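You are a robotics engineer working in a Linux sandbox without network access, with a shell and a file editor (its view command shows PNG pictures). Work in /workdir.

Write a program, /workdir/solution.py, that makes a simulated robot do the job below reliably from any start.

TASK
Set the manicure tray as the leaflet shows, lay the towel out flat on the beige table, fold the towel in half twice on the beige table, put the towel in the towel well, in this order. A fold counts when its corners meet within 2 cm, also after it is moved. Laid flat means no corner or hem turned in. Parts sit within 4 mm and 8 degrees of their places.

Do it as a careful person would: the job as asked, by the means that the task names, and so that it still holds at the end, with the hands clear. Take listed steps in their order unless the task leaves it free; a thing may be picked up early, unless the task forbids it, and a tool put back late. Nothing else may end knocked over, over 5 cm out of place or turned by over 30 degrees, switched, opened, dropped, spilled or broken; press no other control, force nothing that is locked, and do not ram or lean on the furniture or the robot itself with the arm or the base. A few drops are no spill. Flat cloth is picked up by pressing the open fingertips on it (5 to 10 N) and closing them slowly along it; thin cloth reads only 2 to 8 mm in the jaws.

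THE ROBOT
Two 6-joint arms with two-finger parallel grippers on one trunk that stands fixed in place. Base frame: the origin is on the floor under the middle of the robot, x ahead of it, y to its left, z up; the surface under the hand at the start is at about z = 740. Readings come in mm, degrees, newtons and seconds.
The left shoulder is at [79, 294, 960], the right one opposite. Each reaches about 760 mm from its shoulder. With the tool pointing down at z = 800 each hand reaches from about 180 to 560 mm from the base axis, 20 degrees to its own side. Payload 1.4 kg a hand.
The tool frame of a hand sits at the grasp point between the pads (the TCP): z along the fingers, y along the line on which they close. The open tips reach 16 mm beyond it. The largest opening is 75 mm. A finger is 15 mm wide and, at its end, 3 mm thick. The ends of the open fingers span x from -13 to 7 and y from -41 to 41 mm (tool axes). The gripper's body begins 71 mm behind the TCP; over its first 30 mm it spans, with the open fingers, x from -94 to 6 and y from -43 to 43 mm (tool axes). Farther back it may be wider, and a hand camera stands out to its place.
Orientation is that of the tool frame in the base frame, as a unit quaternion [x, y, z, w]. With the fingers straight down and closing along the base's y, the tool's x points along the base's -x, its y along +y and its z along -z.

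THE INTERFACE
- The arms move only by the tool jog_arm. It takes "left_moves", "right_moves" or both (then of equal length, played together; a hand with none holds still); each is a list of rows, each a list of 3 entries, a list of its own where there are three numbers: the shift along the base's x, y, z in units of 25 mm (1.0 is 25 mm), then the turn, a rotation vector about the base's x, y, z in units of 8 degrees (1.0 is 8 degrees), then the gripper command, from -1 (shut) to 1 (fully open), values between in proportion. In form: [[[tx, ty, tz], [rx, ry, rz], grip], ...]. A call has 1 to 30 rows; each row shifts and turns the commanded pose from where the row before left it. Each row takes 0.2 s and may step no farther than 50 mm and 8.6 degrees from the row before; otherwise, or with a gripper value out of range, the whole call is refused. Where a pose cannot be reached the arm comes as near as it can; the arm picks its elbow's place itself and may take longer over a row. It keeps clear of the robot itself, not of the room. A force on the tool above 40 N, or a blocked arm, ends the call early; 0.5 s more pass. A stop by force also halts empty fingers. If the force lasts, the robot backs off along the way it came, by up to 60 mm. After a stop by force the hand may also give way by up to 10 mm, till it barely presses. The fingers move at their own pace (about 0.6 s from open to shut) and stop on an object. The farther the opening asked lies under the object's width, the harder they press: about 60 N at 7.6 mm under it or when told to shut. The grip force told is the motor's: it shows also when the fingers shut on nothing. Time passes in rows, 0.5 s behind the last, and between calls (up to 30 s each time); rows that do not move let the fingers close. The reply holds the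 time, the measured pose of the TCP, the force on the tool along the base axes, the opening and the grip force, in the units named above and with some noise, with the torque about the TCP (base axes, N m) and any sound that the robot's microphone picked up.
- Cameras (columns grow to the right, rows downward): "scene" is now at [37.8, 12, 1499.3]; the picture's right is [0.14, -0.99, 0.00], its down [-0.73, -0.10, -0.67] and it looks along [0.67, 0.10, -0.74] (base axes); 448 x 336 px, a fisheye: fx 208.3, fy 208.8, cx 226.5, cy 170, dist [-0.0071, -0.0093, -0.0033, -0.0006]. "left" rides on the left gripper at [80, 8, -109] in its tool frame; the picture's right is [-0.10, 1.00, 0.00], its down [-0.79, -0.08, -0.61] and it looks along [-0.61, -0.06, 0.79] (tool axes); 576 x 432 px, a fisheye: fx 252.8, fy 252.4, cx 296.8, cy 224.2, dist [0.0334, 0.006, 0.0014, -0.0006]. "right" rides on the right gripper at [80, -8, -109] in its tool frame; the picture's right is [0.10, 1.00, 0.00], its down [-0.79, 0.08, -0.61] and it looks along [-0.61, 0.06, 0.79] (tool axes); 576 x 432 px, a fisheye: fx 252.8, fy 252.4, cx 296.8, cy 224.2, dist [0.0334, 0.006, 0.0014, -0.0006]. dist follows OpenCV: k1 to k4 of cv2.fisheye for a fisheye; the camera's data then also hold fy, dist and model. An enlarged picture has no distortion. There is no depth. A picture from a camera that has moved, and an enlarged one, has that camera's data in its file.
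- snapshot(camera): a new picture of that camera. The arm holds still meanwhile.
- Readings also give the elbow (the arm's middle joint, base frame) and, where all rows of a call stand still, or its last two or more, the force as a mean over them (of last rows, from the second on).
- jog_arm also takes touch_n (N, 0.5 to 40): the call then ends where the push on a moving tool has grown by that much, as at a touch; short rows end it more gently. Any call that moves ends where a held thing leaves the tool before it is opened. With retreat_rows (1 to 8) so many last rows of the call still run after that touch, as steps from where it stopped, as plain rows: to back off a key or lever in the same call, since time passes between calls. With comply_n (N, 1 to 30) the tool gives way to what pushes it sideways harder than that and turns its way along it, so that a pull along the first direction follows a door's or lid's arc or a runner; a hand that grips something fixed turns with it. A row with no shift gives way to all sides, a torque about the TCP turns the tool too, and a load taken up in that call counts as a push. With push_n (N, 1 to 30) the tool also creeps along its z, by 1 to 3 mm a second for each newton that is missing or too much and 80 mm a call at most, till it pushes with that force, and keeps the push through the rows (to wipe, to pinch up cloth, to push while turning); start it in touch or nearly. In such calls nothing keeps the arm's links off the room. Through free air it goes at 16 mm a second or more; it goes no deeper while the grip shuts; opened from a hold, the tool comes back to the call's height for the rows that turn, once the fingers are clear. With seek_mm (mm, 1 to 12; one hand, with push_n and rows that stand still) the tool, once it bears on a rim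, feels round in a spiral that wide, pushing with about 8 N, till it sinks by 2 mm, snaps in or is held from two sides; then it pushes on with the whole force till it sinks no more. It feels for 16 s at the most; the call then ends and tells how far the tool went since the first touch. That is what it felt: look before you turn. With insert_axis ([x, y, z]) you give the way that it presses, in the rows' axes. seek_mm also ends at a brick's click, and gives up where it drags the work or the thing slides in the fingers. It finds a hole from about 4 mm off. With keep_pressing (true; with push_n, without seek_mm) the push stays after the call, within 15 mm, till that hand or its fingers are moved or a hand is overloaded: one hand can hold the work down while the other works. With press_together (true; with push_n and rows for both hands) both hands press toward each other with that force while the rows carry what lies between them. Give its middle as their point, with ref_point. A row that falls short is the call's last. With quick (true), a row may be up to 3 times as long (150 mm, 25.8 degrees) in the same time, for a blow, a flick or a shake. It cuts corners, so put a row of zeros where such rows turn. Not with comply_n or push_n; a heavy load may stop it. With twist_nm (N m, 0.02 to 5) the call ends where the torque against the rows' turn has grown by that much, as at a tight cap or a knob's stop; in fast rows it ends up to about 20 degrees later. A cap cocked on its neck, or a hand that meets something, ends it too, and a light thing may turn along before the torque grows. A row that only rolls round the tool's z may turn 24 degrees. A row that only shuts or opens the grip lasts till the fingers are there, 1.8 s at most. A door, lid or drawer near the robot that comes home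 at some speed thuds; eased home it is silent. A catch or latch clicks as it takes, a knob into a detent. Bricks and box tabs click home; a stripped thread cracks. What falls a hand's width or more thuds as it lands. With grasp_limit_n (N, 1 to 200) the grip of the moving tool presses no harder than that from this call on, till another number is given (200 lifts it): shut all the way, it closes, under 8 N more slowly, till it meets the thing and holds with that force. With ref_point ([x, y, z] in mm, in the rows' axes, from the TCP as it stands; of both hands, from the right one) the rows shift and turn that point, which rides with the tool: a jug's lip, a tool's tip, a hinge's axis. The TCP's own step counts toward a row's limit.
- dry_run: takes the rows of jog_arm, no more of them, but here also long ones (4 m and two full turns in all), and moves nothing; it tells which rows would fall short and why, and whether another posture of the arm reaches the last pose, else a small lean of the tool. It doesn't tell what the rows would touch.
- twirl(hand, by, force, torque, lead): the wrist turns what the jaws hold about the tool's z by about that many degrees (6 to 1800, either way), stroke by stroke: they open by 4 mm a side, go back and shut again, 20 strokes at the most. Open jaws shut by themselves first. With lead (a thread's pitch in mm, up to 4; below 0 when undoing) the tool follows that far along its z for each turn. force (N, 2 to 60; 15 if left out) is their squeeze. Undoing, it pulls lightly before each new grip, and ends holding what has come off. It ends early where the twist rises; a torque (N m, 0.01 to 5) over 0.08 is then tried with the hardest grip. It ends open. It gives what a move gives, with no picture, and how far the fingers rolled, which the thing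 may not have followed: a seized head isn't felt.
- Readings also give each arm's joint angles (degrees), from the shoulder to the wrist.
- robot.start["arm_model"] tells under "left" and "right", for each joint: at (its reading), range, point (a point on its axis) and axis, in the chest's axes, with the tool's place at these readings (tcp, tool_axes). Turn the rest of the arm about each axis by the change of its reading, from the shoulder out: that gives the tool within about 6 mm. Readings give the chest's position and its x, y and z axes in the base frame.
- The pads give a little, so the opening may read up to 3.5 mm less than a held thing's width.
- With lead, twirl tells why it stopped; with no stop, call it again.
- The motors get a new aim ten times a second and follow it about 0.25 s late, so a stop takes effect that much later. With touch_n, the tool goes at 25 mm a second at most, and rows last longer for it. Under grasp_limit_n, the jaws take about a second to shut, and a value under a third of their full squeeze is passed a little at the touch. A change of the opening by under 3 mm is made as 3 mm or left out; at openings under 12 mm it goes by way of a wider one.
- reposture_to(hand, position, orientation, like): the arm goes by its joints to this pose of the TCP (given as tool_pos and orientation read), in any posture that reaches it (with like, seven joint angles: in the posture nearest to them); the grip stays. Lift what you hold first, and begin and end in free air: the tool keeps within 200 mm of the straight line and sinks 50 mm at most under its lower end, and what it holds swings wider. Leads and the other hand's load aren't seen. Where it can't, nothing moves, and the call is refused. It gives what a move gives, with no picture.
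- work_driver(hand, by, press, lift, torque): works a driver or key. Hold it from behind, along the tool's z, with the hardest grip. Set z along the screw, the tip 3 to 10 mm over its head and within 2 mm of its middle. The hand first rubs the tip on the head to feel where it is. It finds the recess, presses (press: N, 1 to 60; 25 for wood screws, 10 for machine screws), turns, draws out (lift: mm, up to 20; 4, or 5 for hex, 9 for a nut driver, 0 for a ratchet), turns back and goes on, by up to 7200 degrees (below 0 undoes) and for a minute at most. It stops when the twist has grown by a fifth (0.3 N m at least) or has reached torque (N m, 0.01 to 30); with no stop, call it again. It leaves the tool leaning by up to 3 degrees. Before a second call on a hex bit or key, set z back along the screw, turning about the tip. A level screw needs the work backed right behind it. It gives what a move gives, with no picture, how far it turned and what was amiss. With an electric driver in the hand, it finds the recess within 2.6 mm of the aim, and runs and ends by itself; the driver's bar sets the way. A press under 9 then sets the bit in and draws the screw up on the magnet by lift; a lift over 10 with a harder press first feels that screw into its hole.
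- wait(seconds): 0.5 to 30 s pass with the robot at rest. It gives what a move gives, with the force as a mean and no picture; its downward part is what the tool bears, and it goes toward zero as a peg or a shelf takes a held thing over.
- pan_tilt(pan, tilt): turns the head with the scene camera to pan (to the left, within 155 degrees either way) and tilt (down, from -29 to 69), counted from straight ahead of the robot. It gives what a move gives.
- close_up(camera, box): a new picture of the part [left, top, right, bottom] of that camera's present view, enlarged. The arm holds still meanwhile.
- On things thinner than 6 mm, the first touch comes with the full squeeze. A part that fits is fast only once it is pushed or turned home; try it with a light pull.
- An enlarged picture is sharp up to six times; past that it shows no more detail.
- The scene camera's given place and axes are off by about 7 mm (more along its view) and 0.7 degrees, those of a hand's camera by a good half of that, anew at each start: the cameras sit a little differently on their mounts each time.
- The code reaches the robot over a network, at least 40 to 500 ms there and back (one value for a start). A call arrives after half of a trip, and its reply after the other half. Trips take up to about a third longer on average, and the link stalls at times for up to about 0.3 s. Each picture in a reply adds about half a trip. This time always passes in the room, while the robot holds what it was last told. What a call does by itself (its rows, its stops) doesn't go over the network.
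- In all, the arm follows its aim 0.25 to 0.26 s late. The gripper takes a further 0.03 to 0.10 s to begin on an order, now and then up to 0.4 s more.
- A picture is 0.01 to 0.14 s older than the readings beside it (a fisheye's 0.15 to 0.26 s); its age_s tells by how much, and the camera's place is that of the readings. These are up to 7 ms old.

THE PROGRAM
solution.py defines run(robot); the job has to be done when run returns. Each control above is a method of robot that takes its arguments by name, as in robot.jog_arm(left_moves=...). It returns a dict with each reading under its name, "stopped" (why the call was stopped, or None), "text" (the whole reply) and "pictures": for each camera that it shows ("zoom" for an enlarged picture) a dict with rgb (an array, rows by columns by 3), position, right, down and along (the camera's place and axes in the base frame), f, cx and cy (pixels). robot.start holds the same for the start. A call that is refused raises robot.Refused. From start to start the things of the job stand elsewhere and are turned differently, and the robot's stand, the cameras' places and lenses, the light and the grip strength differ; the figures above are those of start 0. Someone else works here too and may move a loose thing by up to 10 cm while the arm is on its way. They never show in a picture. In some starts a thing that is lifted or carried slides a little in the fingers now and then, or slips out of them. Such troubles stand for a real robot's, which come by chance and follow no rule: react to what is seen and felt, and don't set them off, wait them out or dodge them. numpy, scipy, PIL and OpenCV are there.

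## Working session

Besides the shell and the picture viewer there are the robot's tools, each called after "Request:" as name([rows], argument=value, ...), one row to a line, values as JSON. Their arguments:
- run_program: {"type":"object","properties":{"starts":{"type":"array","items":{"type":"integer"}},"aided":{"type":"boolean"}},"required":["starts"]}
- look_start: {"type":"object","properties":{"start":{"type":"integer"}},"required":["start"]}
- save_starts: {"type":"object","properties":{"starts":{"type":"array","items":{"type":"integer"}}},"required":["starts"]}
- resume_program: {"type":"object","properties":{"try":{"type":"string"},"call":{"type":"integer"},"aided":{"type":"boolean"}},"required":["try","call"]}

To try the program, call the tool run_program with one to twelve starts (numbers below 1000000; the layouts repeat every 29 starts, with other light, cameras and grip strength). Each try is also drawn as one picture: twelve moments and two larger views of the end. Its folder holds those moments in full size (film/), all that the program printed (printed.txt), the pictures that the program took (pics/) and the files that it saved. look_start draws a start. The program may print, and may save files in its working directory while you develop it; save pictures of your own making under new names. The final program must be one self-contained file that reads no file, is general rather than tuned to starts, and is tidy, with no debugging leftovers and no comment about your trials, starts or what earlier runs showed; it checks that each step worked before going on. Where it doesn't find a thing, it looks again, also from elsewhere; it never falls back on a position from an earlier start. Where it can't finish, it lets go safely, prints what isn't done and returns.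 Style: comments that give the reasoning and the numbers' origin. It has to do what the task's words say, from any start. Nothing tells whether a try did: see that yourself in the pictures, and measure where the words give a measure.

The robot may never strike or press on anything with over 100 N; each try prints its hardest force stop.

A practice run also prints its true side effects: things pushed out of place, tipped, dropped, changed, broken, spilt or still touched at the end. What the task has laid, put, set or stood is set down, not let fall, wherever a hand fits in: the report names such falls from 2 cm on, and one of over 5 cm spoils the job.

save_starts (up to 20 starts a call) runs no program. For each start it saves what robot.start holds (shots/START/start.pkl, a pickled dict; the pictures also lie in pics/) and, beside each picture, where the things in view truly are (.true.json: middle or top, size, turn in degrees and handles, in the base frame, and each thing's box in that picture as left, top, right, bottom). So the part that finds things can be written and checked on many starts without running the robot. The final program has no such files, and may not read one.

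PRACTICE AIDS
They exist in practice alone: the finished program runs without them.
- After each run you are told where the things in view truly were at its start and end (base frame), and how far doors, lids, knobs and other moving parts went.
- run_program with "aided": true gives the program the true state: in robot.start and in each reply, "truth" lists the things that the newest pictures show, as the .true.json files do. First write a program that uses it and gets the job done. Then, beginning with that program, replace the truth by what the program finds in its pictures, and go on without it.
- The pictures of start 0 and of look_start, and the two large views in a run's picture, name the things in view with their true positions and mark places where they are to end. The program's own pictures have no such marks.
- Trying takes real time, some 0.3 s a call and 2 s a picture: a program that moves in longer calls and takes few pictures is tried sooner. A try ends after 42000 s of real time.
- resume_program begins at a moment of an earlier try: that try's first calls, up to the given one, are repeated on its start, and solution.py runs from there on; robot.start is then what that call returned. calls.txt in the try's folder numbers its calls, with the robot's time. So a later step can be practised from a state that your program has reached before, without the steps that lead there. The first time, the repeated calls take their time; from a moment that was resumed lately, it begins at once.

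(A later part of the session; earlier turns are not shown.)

```bash
cd /workdir && ls && wc -l src/*.py && cat b.sh && cat src/a_geom.py src/b_cam.py
```

```text
b.sh
exp1.py
exp10.py
exp11.py
exp12.py
exp13.py
exp14.py
exp15.py
exp16.py
exp17.py
exp18.py
exp2.py
exp3.py
exp4.py
exp5.py
exp6.py
exp7.py
exp8.py
exp9.py
pics
runs
s.sh
shots
solution.py
src
st.sh
start0
tools
v
  111 src/a_geom.py
   49 src/b_cam.py
   61 src/c_edges.py
  127 src/d_tray.py
  274 src/e_arm.py
  184 src/f_room.py
  241 src/g_rig.py
  210 src/m_cloth.py
  224 src/n_towel.py
 1481 total
#!/bin/bash
cd /workdir; python - > /tmp/cals.py <<'E'
import glob,pickle,numpy as np
L=lambda x: x.tolist() if isinstance(x,np.ndarray) else [L(y) for y in x] if isinstance(x,(list,tuple)) else x
d={f.split('start')[1].split('/')[0]:L(pickle.load(open(f,'rb'))) for f in sorted(glob.glob('runs/*/cal.pkl'))}
print('CALS=%r'%list(d.values()))
E
cat /tmp/cals.py tools/devcloth.py $1 > /tmp/e.py; python tools/build.py /tmp/e.py $2
import math
import re
import time

import cv2
import numpy as np
from scipy import ndimage, optimize, spatial
from scipy.sparse import csgraph
from scipy.spatial.transform import Rotation

TABLE_Z = 740.0
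UP = np.array([0.0, 0.0, 1.0])
DOWN_TOOL = np.diag([-1.0, 1.0, -1.0])      # fingers down, closing along the base's y


def unit(v):
    v = np.asarray(v, float)
    return v / (np.linalg.norm(v) + 1e-12)


def rot(vec):
    """Rotation matrix of a rotation vector in radians."""
    return cv2.Rodrigues(np.asarray(vec, float).reshape(3, 1))[0]


def rotvec(R):
    return Rotation.from_matrix(R).as_rotvec()


def about(axis, deg):
    """Rotation matrices about a base axis, for one angle or an array of them."""
    c, s = np.cos(np.radians(deg)), np.sin(np.radians(deg))
    R, i, j = np.zeros(np.shape(deg) + (3, 3)), (axis + 1) % 3, (axis + 2) % 3
    R[..., axis, axis], R[..., i, i], R[..., j, j], R[..., j, i], R[..., i, j] = 1.0, c, c, s, -s
    return R


def rx(deg):
    return about(0, deg)


def ry(deg):
    return about(1, deg)


def rz(deg):
    return about(2, deg)


def combinations(*values):
    """Every combination of the given values, as one array for each."""
    return [grid.ravel() for grid in np.meshgrid(*values, indexing="ij")]


def wrap(deg, period=360.0):
    return (deg + period / 2) % period - period / 2


def tool_R(yaw=0.0, pitch=0.0, roll=0.0):
    """Tool axes: fingers down, tipped outward by pitch and sideways by roll, then turned by yaw."""
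    return rz(yaw) @ ry(-pitch) @ rx(roll) @ DOWN_TOOL


# Link lengths and joint ranges are those of robot.start["arm_model"], moved to
# the posture in which the upper arm stands upright and the tool points down.
SIDE = {"left": 1.0, "right": -1.0}
UPPER_ARM = 264.0
FOREARM = np.array([245.0, 0.0, 60.0])
WRIST_DROP = 74.0
TCP_FROM_WRIST = np.array([44.0, 0.0, 166.3])
JOINT_LOW = np.array([-148.0, -88.0, -88.0, -178.0, -88.0, -118.0])
JOINT_HIGH = np.array([148.0, 118.0, 85.0, -2.0, 88.0, 118.0])


def forward(hand, q, links=False):
    """The tool's place and axes at six angles about the base's own axes (or at many such sets)."""
    R = rz(q[..., 0])
    shoulder = np.array([60.0, 300.0 * SIDE[hand], 960.0]) + R[..., 0] * 20.0
    R = R @ ry(q[..., 1])
    elbow = shoulder + R[..., 2] * UPPER_ARM
    R = R @ ry(q[..., 2])
    pitch_joint = elbow + R @ FOREARM
    R = R @ ry(q[..., 3])
    wrist, outward = pitch_joint - R[..., 2] * WRIST_DROP, R[..., 0]
    R = R @ rx(q[..., 4]) @ rz(q[..., 5]) @ DOWN_TOOL
    p = wrist + R @ TCP_FROM_WRIST
    return (p, R, (shoulder, elbow, pitch_joint, wrist, outward)) if links else (p, R)


def inverse(hand, p, R):
    """Joint angles (elbow up) for tool poses. One out of reach gives a straight elbow."""
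    w = p - R @ TCP_FROM_WRIST - np.array([60.0, 300.0 * SIDE[hand], 960.0])
    q1 = np.arctan2(w[..., 1], w[..., 0])
    M = rz(-np.degrees(q1)) @ R @ DOWN_TOOL
    q5 = np.arcsin(np.clip(-M[..., 1, 2], -1, 1))
    pitch = np.arctan2(M[..., 0, 2], M[..., 2, 2])
    q6 = np.arctan2(M[..., 1, 0], M[..., 1, 1])
    r = np.hypot(w[..., 0], w[..., 1]) - 20.0 + WRIST_DROP * np.sin(pitch)
    z = w[..., 2] + WRIST_DROP * np.cos(pitch)
    fore = math.hypot(FOREARM[0], FOREARM[2])
    c = np.clip((r * r + z * z - UPPER_ARM ** 2 - fore ** 2) / (2 * UPPER_ARM * fore), -1, 1)
    bend = np.arccos(c)
    q2 = np.arctan2(r, z) - np.arctan2(fore * np.sin(bend), UPPER_ARM + fore * c)
    q3 = bend - math.atan2(FOREARM[0], FOREARM[2])
    return np.degrees(np.stack([q1, q2, q3, pitch - q2 - q3, q5, q6], -1))


def joint_margin(q):
    """Degrees to the nearest joint limit; a nearly straight elbow counts as one."""
    bend = q[..., 2] + math.degrees(math.atan2(FOREARM[0], FOREARM[2]))
    return np.minimum(np.minimum(q - JOINT_LOW, JOINT_HIGH - q).min(-1), (bend - 14.0) / 2)


class View:
    """One picture with its camera: maps between pixels and the base frame."""

    def __init__(self, pic):
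        self.rgb = np.asarray(pic["rgb"])
        self.p = np.array(pic["position"], float)
        u, _, vt = np.linalg.svd(np.column_stack([pic["right"], pic["down"], pic["along"]]))
        self.R = u @ vt
        self.f = np.array([pic["f"], pic.get("fy", pic["f"])], float)
        self.c = np.array([pic["cx"], pic["cy"]], float)
        self.dist = np.array(pic["dist"], float) if pic.get("model") == "fisheye" else None

    def _bend(self, theta):
        t2, k = theta * theta, self.dist
        return theta * (1 + t2 * (k[0] + t2 * (k[1] + t2 * (k[2] + t2 * k[3]))))

    def pixels(self, X):
        """Pixels of points given in the camera's own axes."""
        if self.dist is None:
            return X[..., :2] / np.maximum(X[..., 2:], 1e-3) * self.f + self.c
        r = np.hypot(X[..., 0], X[..., 1]) + 1e-9
        theta = np.minimum(np.arctan2(r, X[..., 2]), 1.6)
        return X[..., :2] * (self._bend(theta) / r)[..., None] * self.f + self.c

    def project(self, P):
        return self.pixels((np.asarray(P, float) - self.p) @ self.R)

    def own_rays(self, px):
        m = (np.asarray(px, float) - self.c) / self.f
        r = np.linalg.norm(m, axis=-1, keepdims=True) + 1e-9
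        theta = np.arctan(r) if self.dist is None else r.copy()
        if self.dist is not None:
            for _ in range(8):
                theta = np.minimum(theta + r - self._bend(theta), 1.6)
        return np.concatenate([m / r * np.sin(theta), np.cos(theta)], -1)

    def rays(self, px):
        return self.own_rays(px) @ self.R.T

    def on_plane(self, px, z):
        d = self.rays(px)
        return self.p + d * ((z - self.p[2]) / np.minimum(d[..., 2], -1e-3))[..., None]

    def inside(self, px, border=2):
        h, w = self.rgb.shape[:2]
        return ((px[..., 0] >= border) & (px[..., 0] <= w - 1 - border)
                & (px[..., 1] >= border) & (px[..., 1] <= h - 1 - border))
```

```bash
cd /workdir && cat src/e_arm.py
```

```text
class Trouble(Exception):
    """A step did not work; the caller looks again and retries, or gives up."""


def between(a, b, t):
    """The pose a fraction t of the way from pose a to pose b."""
    return a[0] + (b[0] - a[0]) * t, rot(rotvec(b[1] @ a[1].T) * t) @ a[1]


def pose_gap(a, b):
    cos = (np.sum(a[1] * b[1]) - 1) / 2
    return np.linalg.norm(b[0] - a[0]), math.degrees(math.acos(max(-1.0, min(1.0, cos))))


def line(poses, step, turn=6.0):
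    """Poses along straight lines through the given ones, one for each row of 0.2 s."""
    out = []
    for a, b in zip(poses[:-1], poses[1:]):
        mm, deg = pose_gap(a, b)
        n = int(max(mm / step, deg / turn)) + 1
        out += [between(a, b, (i + 1) / n) for i in range(n)]
    return out


def grip_for(opening):
    return float(np.clip(opening / 37.5 - 1, -1, 1))


# Friction leaves each joint about this many degrees behind its command, and each
# gives way like a spring of so many N m per radian; both were read off the arm.
FRICTION_LAG = np.array([0.25, 1.1, 0.9, 0.7, 0.85, 0.85])
STIFFNESS = np.array([80.0, 80.0, 80.0, 10.0, 10.0, 10.0])
EMPTY = 1.5                                     # jaws that read less than this hold nothing
TIP = 16.0                                      # the fingertips' reach beyond the TCP
# Corrections of an arm, all found anew from pictures of the tray: six joint zeros, their
# play and their sag (degrees), the shift (mm) and lean (degrees) of the arm's foot, and the
# shift and turn of the camera on its mount. Their usual values, and their spread:
CORRECTION_START = np.r_[np.zeros(6), -0.16, -0.08, -0.03, -0.02, -0.12, -0.08,
                         -0.1, 0.25, 0.35, -0.85, -0.5, 0.0, 0.0, 0.0, 0.0, 0.0, -1.0, np.zeros(6)]
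CORRECTION_SPREAD = np.r_[[3.0] * 6, [0.06] * 6, [0.3] * 6, [5.0] * 3, [0.4] * 2, [3.5] * 3, [0.35] * 3]


def corrected_joints(q, lean, fix):
    """True joint angles from those read: each joint sags in step with the weight's lever on it."""
    r = np.radians(q)
    pitch = r[1] + r[2] + r[3]
    lever = np.array([r[0], math.sin(r[1]), math.cos(r[1] + r[2]), math.sin(pitch), math.sin(r[4]) * math.cos(pitch),
                      math.sin(pitch) * math.sin(r[5]) + math.cos(pitch) * math.cos(r[5]) * math.sin(r[4])])
    return q + fix[:6] + fix[6:12] * lean + fix[12:18] * lever


def footing(hand, fix):
    """Turn and shift that take the arm's own frame to the frame of the table."""
    foot, R = np.array([60.0, 300.0 * SIDE[hand], 900.0]), rx(fix[21]) @ ry(fix[22])
    return R, foot + fix[18:21] - R @ foot


def drive(plans, **options):
    """Plays commanded joint angles and grips, {arm: (commands, grips)}, for one arm or both."""
    arms = list(plans)
    todo = [{arm: (forward(arm.hand, plans[arm][0][k]), float(plans[arm][1][k])) for arm in arms}
            for k in range(len(plans[arms[0]][0]))]
    while todo:
        steps, last = [], {arm: (arm.command, arm.grip) for arm in arms}
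        for step in todo:
            # A row may be 50 mm and 8.6 degrees long at the most.
            n = int(max(max(mm / 48.0, deg / 8.3) for mm, deg in (pose_gap(last[arm][0], step[arm][0]) for arm in arms))) + 1
            steps += [{arm: (between(last[arm][0], step[arm][0], (i + 1) / n), step[arm][1]) for arm in arms} for i in range(n)]
            last = step
        count = math.ceil(len(steps) / math.ceil(len(steps) / 30))
        moves = {arm.hand + "_moves": jog_rows(arm.command, [step[arm] for step in steps[:count]]) for arm in arms}
        reply = arms[0].robot.jog_arm(**moves, **options)
        for arm in arms:
            arm.command, arm.grip = steps[count - 1][arm]
            arm.read(reply)
        why = reply.get("stopped") or next((text for name, text in reply.items() if "out of reach" in name), None)
        if why:
            for arm in arms:
                arm.resume(reply)
            # Cloth that settles in the jaws ends a call just as a thing that falls out does.
            if "left the tool" not in why or min(arm.opening for arm in arms) < EMPTY:
                raise Trouble("the arm stopped: %s" % why)
            count = int(re.search(r"row (\d+)", why).group(1))
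        todo = steps[count:]


def allowed(ways):
    """Whether the robot's self-check passes these runs of true joint angles, {arm: joints}."""
    moves = {}
    for arm, joints in ways.items():
        picks = np.linspace(0, len(joints) - 1, min(len(joints), 30)).round().astype(int)
        moves[arm.hand + "_moves"] = jog_rows(arm.command, [(forward(arm.hand, arm.to_reading(joints[k])), arm.grip) for k in picks])
    try:
        return "would meet" not in arm.robot.dry_run(**moves)["text"]
    except arm.robot.Refused:
        return True


def jog_rows(pose, steps):
    rows = []
    for (p, R), grip in steps:
        rows.append([((p - pose[0]) / 25).tolist(), (np.degrees(rotvec(R @ pose[1].T)) / 8).tolist(), grip])
        pose = p, R
    return rows


class Arm:
    """Moves one arm through true poses, making up for its reading errors and its friction."""

    def __init__(self, robot, hand):
        self.robot, self.hand = robot, hand
        self.set_fix(CORRECTION_START.copy())
        self.grip = 1.0
        self.load = np.zeros((0, 4))            # spheres (tool axes, radius) over what it carries
        self.command = self._read_pose(robot.start)
        self.lead = np.zeros(6)                 # how far the command runs ahead of each joint
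        self.read(robot.start)
        view = View(robot.start["pictures"][hand])
        p, R = self.command
        self.mount = R.T @ (view.p - p), R.T @ view.R

    def set_fix(self, fix):
        self.fix, self.foot = fix, footing(self.hand, fix)

    def _read_pose(self, reply):
        return (np.array(reply[self.hand + "_tool_pos"], float),
                Rotation.from_quat(reply[self.hand + "_orientation"]).as_matrix())

    def read(self, reply):
        self.q = inverse(self.hand, *self._read_pose(reply))
        self.lag = inverse(self.hand, *self.command) - self.q
        self.opening = float(reply[self.hand + "_opening"])
        self.force = np.array(reply[self.hand + "_contact_force"], float)

    def resume(self, reply):
        """After a stop the command is not known; give the present pose as a new one."""
        self.command, self.lead = self._read_pose(reply), np.zeros(6)
        try:
            reply = self.robot.reposture_to(hand=self.hand, position=self.command[0].tolist(),
                                            orientation=list(reply[self.hand + "_orientation"]),
                                            like=list(reply[self.hand + "_joint angles"]))
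        except self.robot.Refused:
            pass
        self.read(reply)

    @property
    def lean(self):
        """Which way each joint's play is taken up, from -1 to 1."""
        return np.clip(self.lag / (0.6 * FRICTION_LAG), -1, 1)

    def joints(self):
        return corrected_joints(self.q, self.lean, self.fix)

    def forward(self, q):
        p, axes = forward(self.hand, np.asarray(q))
        return p @ self.foot[0].T + self.foot[1], self.foot[0] @ axes

    def inverse(self, p, axes):
        return inverse(self.hand, (p - self.foot[1]) @ self.foot[0], self.foot[0].T @ axes)

    def pose(self):
        return self.forward(self.joints())

    def heading(self, p):
        return math.degrees(math.atan2(p[1] - 300.0 * SIDE[self.hand], p[0] - 60.0))

    def camera_in_tool(self, fix=None):
        fix = self.fix if fix is None else fix
        return self.mount[0] + fix[23:26], rot(np.radians(fix[26:29])) @ self.mount[1]

    def to_reading(self, q_true, lean=0.0):
        return q_true - (corrected_joints(q_true, lean, self.fix) - q_true)

    def margin(self, q):
        """Degrees left to the nearest joint limit at true joint angles, less for poses out of reach."""
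        return np.minimum(joint_margin(q - self.fix[:6]), 0.5 * q[..., 2] + 35.0)

    def commands(self, joints, start=None):
        """Commands that lead each joint through true angles by most of its friction lag."""
        out, last = [], self.joints() if start is None else start
        for q in joints:
            moving = np.abs(q - last) > 0.04
            self.lead = np.where(moving, 0.8 * FRICTION_LAG * np.sign(q - last), self.lead)
            last = np.where(moving, q, last)
            out.append(self.to_reading(q, self.lead / FRICTION_LAG) + self.lead)
        return out

    def play(self, joints, opening=None, still=1, **options):
        commands = self.commands(joints)
        commands += commands[-1:] * still
        drive({self: (commands, [self.grip if opening is None else grip_for(opening)] * len(commands))}, **options)

    def solve(self, poses):
        joints = self.inverse(*map(np.array, zip(*poses)))
        if self.margin(joints).min() < -2:
            raise Trouble("a pose on the way is out of reach")
        return list(joints)

    def through(self, poses, step=25.0, turn=6.0, opening=None, still=1, **options):
        """Straight lines from where the tool is through true poses; step is mm a row."""
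        self.play(self.solve(line([self.pose()] + list(poses), step, turn)), opening, still, **options)

    def curve(self, corners, step=35.0, start=None):
        """Joint angles on straight lines in joint space, easing in and out."""
        joints, last = [], self.joints() if start is None else start
        for q in corners:
            mm, deg = pose_gap(forward(self.hand, last), forward(self.hand, q))
            n = int(1.3 * max(mm / step, deg / 7.0, np.abs(q - last).max() / 8.0)) + 1
            joints += [last + (q - last) * (k - 0.08 * math.sin(2 * math.pi * k)) for k in np.arange(1, n + 1) / n]
            last = q
        return joints

    def swing(self, corners, opening=None, step=35.0):
        self.play(self.curve(corners, step), opening)

    def settle(self, p, R, mm=0.8, tries=5):
        """Brings the tool at rest to a true pose in free air, joint by joint."""
        want = self.solve([(p, R)])[0]
        for _ in range(tries):
            far, deg = pose_gap(self.pose(), (p, R))
            if far < mm and deg < 0.6 * mm:
                break
            miss = want - self.joints()
            # A joint that is already pulled the right way needs only the missing
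            # angle; one that has to turn back must cross its dead band first.
            pulled = self.lag * np.sign(miss) > 0.6 * FRICTION_LAG
            lead = np.where(pulled, self.lag, 0.8 * FRICTION_LAG * np.sign(miss))
            there = np.abs(miss) < np.array([0.05, 0.05, 0.06, 0.12, 0.15, 0.25])
            self.lead = np.where(there, 0.7 * self.lag, lead)
            drive({self: ([self.q + np.where(there, 0.0, miss) + self.lead] * 2, [self.grip] * 2)})
        return pose_gap(self.pose(), (p, R))[0]

    def pressing(self, force):
        """How far each joint's command must run ahead to push with this force at the fingertips."""
        q = self.joints()
        p, R = self.forward(q + np.vstack([np.zeros(6), 0.01 * np.eye(6)]))
        tips = p + R[..., 2] * TIP
        torque = (tips[1:] - tips[0]) @ np.asarray(force, float) / math.radians(0.01) / 1000
        return np.degrees(torque / STIFFNESS)

    def jaws(self, opening, rows=2, **options):
        """Sets the opening in mm while the arm holds still."""
        self.grip = grip_for(opening)
        still = [[[0, 0, 0], [0, 0, 0], self.grip]] * rows
        self.read(self.robot.jog_arm(**{self.hand + "_moves": still}, **options))
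        return self.opening

    def _placed(self, pic):
        view = View(pic)
        p, R = self.pose()
        mount_p, mount_R = self.camera_in_tool()
        view.p, view.R = p + R @ mount_p, R @ mount_R
        return view

    def look(self):
        """A picture from the hand's camera, with the camera's corrected place."""
        return self._placed(self.robot.snapshot(camera=self.hand)["pictures"][self.hand])

    def look_closely(self, view, points, border=12):
        """An enlarged picture of the part of a view that holds these points."""
        box = box_around(view, points, border, 96)
        return self._placed(self.robot.close_up(camera=self.hand, box=box)["pictures"]["zoom"])


def box_around(view, points, border, least):
    """A square box inside the picture; least is the side at which enlarging stays sharp."""
    px = view.project(points)
    low, high = px.min(0), px.max(0)
    size = np.array(view.rgb.shape[1::-1], float)
    half = min(max((high - low).max() / 2 + border, least / 2), size.min() / 2 - 1)
    middle = np.clip((low + high) / 2, half, size - half - 1)
    return [int(round(v)) for v in np.r_[middle - half, middle + half]]
```

```bash
cd /workdir && cat src/f_room.py
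```

```text
def hand_shape():
    """Spheres (x, y, z, radius; tool axes) over the shut gripper, and how each moves as it opens.

    A finger is a wedge: its back edge slants to x = -94 and it thickens from 3 to 33 mm."""
    spheres = []
    for z, back in ((16, -9), (8, -14), (-1, -21), (-10, -30), (-19, -40), (-28, -52), (-37, -70), (-46, -94), (-57, -94)):
        for x in np.linspace(back, 6, int((6 - back) / 13) + 2):
            spheres += [(x, side * y, z, 0, side) for y in (0, 3 + 0.4 * (16 - z)) for side in (-0.5, 0.5)]
    spheres = [(x, 2 * y, z, r, side) for x, y, z, r, side in spheres]
    spheres += [(x, y, -73, 14, 0) for x in (-82, -56, -30, -6) for y in (-33, -11, 11, 33)]       # rail
    spheres += [(-44, 0, z, 31, 0) for z in (-100, -130, -160)] + [(-82, 0, -100, 18, 0)]          # motors
    spheres += [(x, 0, -124, 12, 0) for x in (10, 35, 60)] + [(88, y, -120, 17, 0) for y in (-8, 8)]  # camera
    return np.array(spheres, float)


HAND_SHAPE = hand_shape()


def arm_shapes(arm, joints, opening):
    """Spheres over the hand, what it carries and the links, for each set of joint angles.

    The centres come twice: where they truly are, and where the robot reads them to be."""
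    own = np.vstack([HAND_SHAPE[:, :3] + HAND_SHAPE[:, 4:] * [0, opening, 0], arm.load[:, :3]])
    p, R, (shoulder, elbow, joint, wrist, outward) = forward(arm.hand, np.array([joints, joints - arm.fix[:6]]), links=True)
    links = [wrist + 35 * outward, wrist + 62 * outward, joint, joint + 45 * outward, (shoulder + 2 * elbow) / 3]
    links += [elbow + t * (joint - elbow) for t in (0.0, 0.2, 0.4, 0.6, 0.8)]
    centres = np.concatenate([own @ np.swapaxes(R, -1, -2) + p[..., None, :], np.stack(links, -2)], -2)
    centres[0] = centres[0] @ arm.foot[0].T + arm.foot[1]
    return centres, np.r_[HAND_SHAPE[:, 3], arm.load[:, 3], 36, 36, 44, 36, 44, 52, 48, 44, 42, 42]


def gaps_to(solids, centres, radii):
    gaps, middles = np.full(len(centres), 999.0), centres[:, :len(HAND_SHAPE)].mean(1)
    for solid in solids:
        # The whole hand lies within 170 mm of its middle; farther things can only meet the links.
        near = solid.distance(middles) < 230
        gaps = np.minimum(gaps, (solid.distance(centres[:, -10:]) - radii[-10:]).min(1))
        if near.any():
            gaps[near] = np.minimum(gaps[near], (solid.distance(centres[near]) - radii).min(1))
    return gaps


def gaps_between(shapes, other):
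    """Gaps from many postures of one arm to one of the other, less 10 mm for their sway.

    The robot's self-check keeps a hand some 20 to 30 mm farther off the other arm's links."""
    def coarse(centres, radii):
        # Every fifth of the fingers' points will do for this.
        some = (radii > 0) | (np.arange(len(radii)) % 5 == 0)
        return centres[..., some, :], (radii + np.r_[np.zeros(len(radii) - 10), [16] * 5, [26] * 5])[some]

    (own, radii), (far, far_radii) = coarse(*shapes), coarse(*other)
    apart = [(spatial.distance.cdist(a.reshape(-1, 3), b) - far_radii).min(1) for a, b in zip(own, far)]
    return (np.min(apart, 0).reshape(-1, len(radii)) - radii).min(1) - 10


class Solid:
    """A box, or a cylinder about its own z, that the arms keep clear of."""

    def __init__(self, centre, R, half, cylinder=False):
        self.centre, self.R, self.half, self.cylinder = np.array(centre, float), R, np.array(half, float), cylinder

    def distance(self, points):
        d = np.abs((points - self.centre) @ self.R)
        if self.cylinder:
            d = np.stack([np.hypot(d[..., 0], d[..., 1]) - self.half[0], d[..., 2] - self.half[2]], -1)
        else:
            d = d - self.half
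        return np.linalg.norm(np.maximum(d, 0), axis=-1) + np.minimum(d.max(-1), 0)


def upright_box(low, high):
    return Solid((np.array(low) + high) / 2, np.eye(3), (np.array(high) - low) / 2)


class Room:
    """What stands around the arms, and ways between it."""

    def __init__(self, arms):
        self.arms = arms
        self.solids = {}
        self.caution = 0.0                      # more room for the self-check, where it has objected
        # The robot's own beam, mast and arm feet, as far as its self-check keeps an arm off them.
        self.body = [upright_box([-100, -440, 745], [163, 440, 856]), Solid([10, 0, 1200], np.eye(3), [63, 63, 400], True)]
        self.body += [Solid([60, 300 * side, 920], np.eye(3), [60, 60, 75], True) for side in SIDE.values()]

    def other_arm(self, arm):
        other = next(a for a in self.arms.values() if a is not arm)
        centres, radii = arm_shapes(other, [other.joints()], other.opening)
        return centres[:, 0], radii

    def gaps(self, arm, joints, opening, skip=()):
        """For each set of joint angles the least distance to anything, the other arm included."""
        gaps, shapes = self.gaps_to_things(arm, joints, opening, skip)
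        return np.minimum(gaps, gaps_between(shapes, self.other_arm(arm)) - self.caution)

    def gaps_to_things(self, arm, joints, opening, skip=()):
        (centres, read), radii = shapes = arm_shapes(arm, joints, opening)
        # The fingertips have to work near the table, so there the gap counts from their
        # own level: it is only asked that the rest of the hand stays higher up.
        slack = np.zeros(len(radii))
        slack[:len(HAND_SHAPE)] = np.clip(HAND_SHAPE[:, 2] + 40, 0, 56) * 0.5
        slack[len(HAND_SHAPE):len(HAND_SHAPE) + len(arm.load)] = 30
        # The self-check goes by the joints' readings, not by their true angles.
        return np.min([(centres[..., 2] - radii + slack).min(1) - TABLE_Z,
                       gaps_to([solid for name, solid in self.solids.items() if name not in skip], centres, radii),
                       gaps_to(self.body, centres, radii) + 12, gaps_to(self.body, read, radii) - 4 - self.caution], 0), shapes

    def route(self, arm, goal, opening, start=None, skip=(), keep=25.0):
        """Corners in joint space of a short way to goal that keeps so many mm off things.

        The shortest way through a set of likely and random postures is tried leg by leg."""
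        start = arm.joints() if start is None else start
        ends = self.gaps(arm, [start, goal], opening, skip)
        ends_p = arm.forward([start, goal])[0]

        def clear(joints):
            away = np.linalg.norm(arm.forward(joints)[0][:, None] - ends_p, axis=2)
            need = np.minimum(keep, (np.minimum(ends, 12.0) - 3.0 + 0.1 * away).min(1))
            return self.gaps(arm, joints, opening, skip) >= need

        def raised(q, mm):
            p, R = arm.forward(q)
            for lean in (0, 15, 30):
                heading = rz(arm.heading(p))
                up = arm.inverse(p + mm * UP, heading @ ry(-lean) @ heading.T @ R)
                if arm.margin(up) > 2:
                    return up
            return q

        if clear(arm.curve([goal], 25.0, start)).all():
            return [goal]
        rng = np.random.default_rng(0)
        vias = [raised(q, mm) for q in (start, (start + goal) / 2, goal) for mm in (40, 90, 160)]
        vias += [np.array([q[0], -10, -5, -20, 0, q[5]]) for q in (start, goal)]
        vias += [start + (goal - start) * rng.uniform() + rng.normal(0, 0.3 + k / 70, 6) * [20, 20, 20, 25, 20, 40]
                 - [0, 12, 0, 0, 0, 0] for k in range(90)]
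        vias += [arm.inverse(p + rng.normal(0, 50, 3) + 50 * UP, R) for p, R in map(arm.forward, (start, goal)) for _ in range(25)]
        vias = np.array(vias)[arm.margin(np.array(vias)) > 2]
        nodes = np.vstack([start, goal, vias[clear(vias)]])
        cost = spatial.distance.squareform(spatial.distance.pdist(nodes * [1, 1, 1, 0.6, 0.6, 0.3]) + 8.0)
        tried = set()
        for _ in range(60):
            before = csgraph.dijkstra(cost, indices=1, return_predecessors=True)[1]
            if before[0] < 0:
                break
            way = [0]
            while way[-1] != 1:
                way.append(before[way[-1]])
            for a, b in zip(way[:-1], way[1:]):
                if (a, b) not in tried and not clear(arm.curve([nodes[b]], 25.0, nodes[a])).all():
                    cost[a, b] = cost[b, a] = 0.0
                    break
                tried.add((a, b))
            else:
                return list(nodes[way[1:]])
        if keep < 25:
            raise Trouble("no clear way for the %s arm" % arm.hand)
        first, last = (self.way_out(arm, q, opening, skip) for q in (start, goal))
        return first[1:] + self.route(arm, last[-1], opening, first[-1], skip, 12.0) + last[-2::-1]

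    def way_out(self, arm, q, opening, skip):
        """Small steps out of a tight place, each to where the arm is freest."""
        rng, way, gap = np.random.default_rng(0), [q], self.gaps(arm, [q], opening, skip)[0]
        for _ in range(14):
            tries = np.array([t for t in way[-1] + rng.normal(0, 1, (60, 6)) * [1.2, 1.5, 2, 3, 3, 4] if arm.margin(t) > 0] or way[-1:])
            gaps = self.gaps(arm, tries, opening, skip)
            if gap > 50 or gaps.max() <= gap:
                break
            way, gap = way + [tries[gaps.argmax()]], gaps.max()
        return way

    def travel(self, arm, goal, opening=None, step=35.0, skip=(), then=()):
        """Goes to goal on a way that the self-check passes, as it must the joint angles that then follow."""
        try:
            for self.caution in (0.0, 12.0, 30.0):
                corners = self.route(arm, goal, max(arm.opening, opening or 0.0), skip=skip)
                if allowed({arm: arm.curve(corners, step) + list(then)}):
                    return arm.swing(corners, opening, step)
        finally:
            self.caution = 0.0
        raise Trouble("the %s arm would meet the robot itself" % arm.hand)
```

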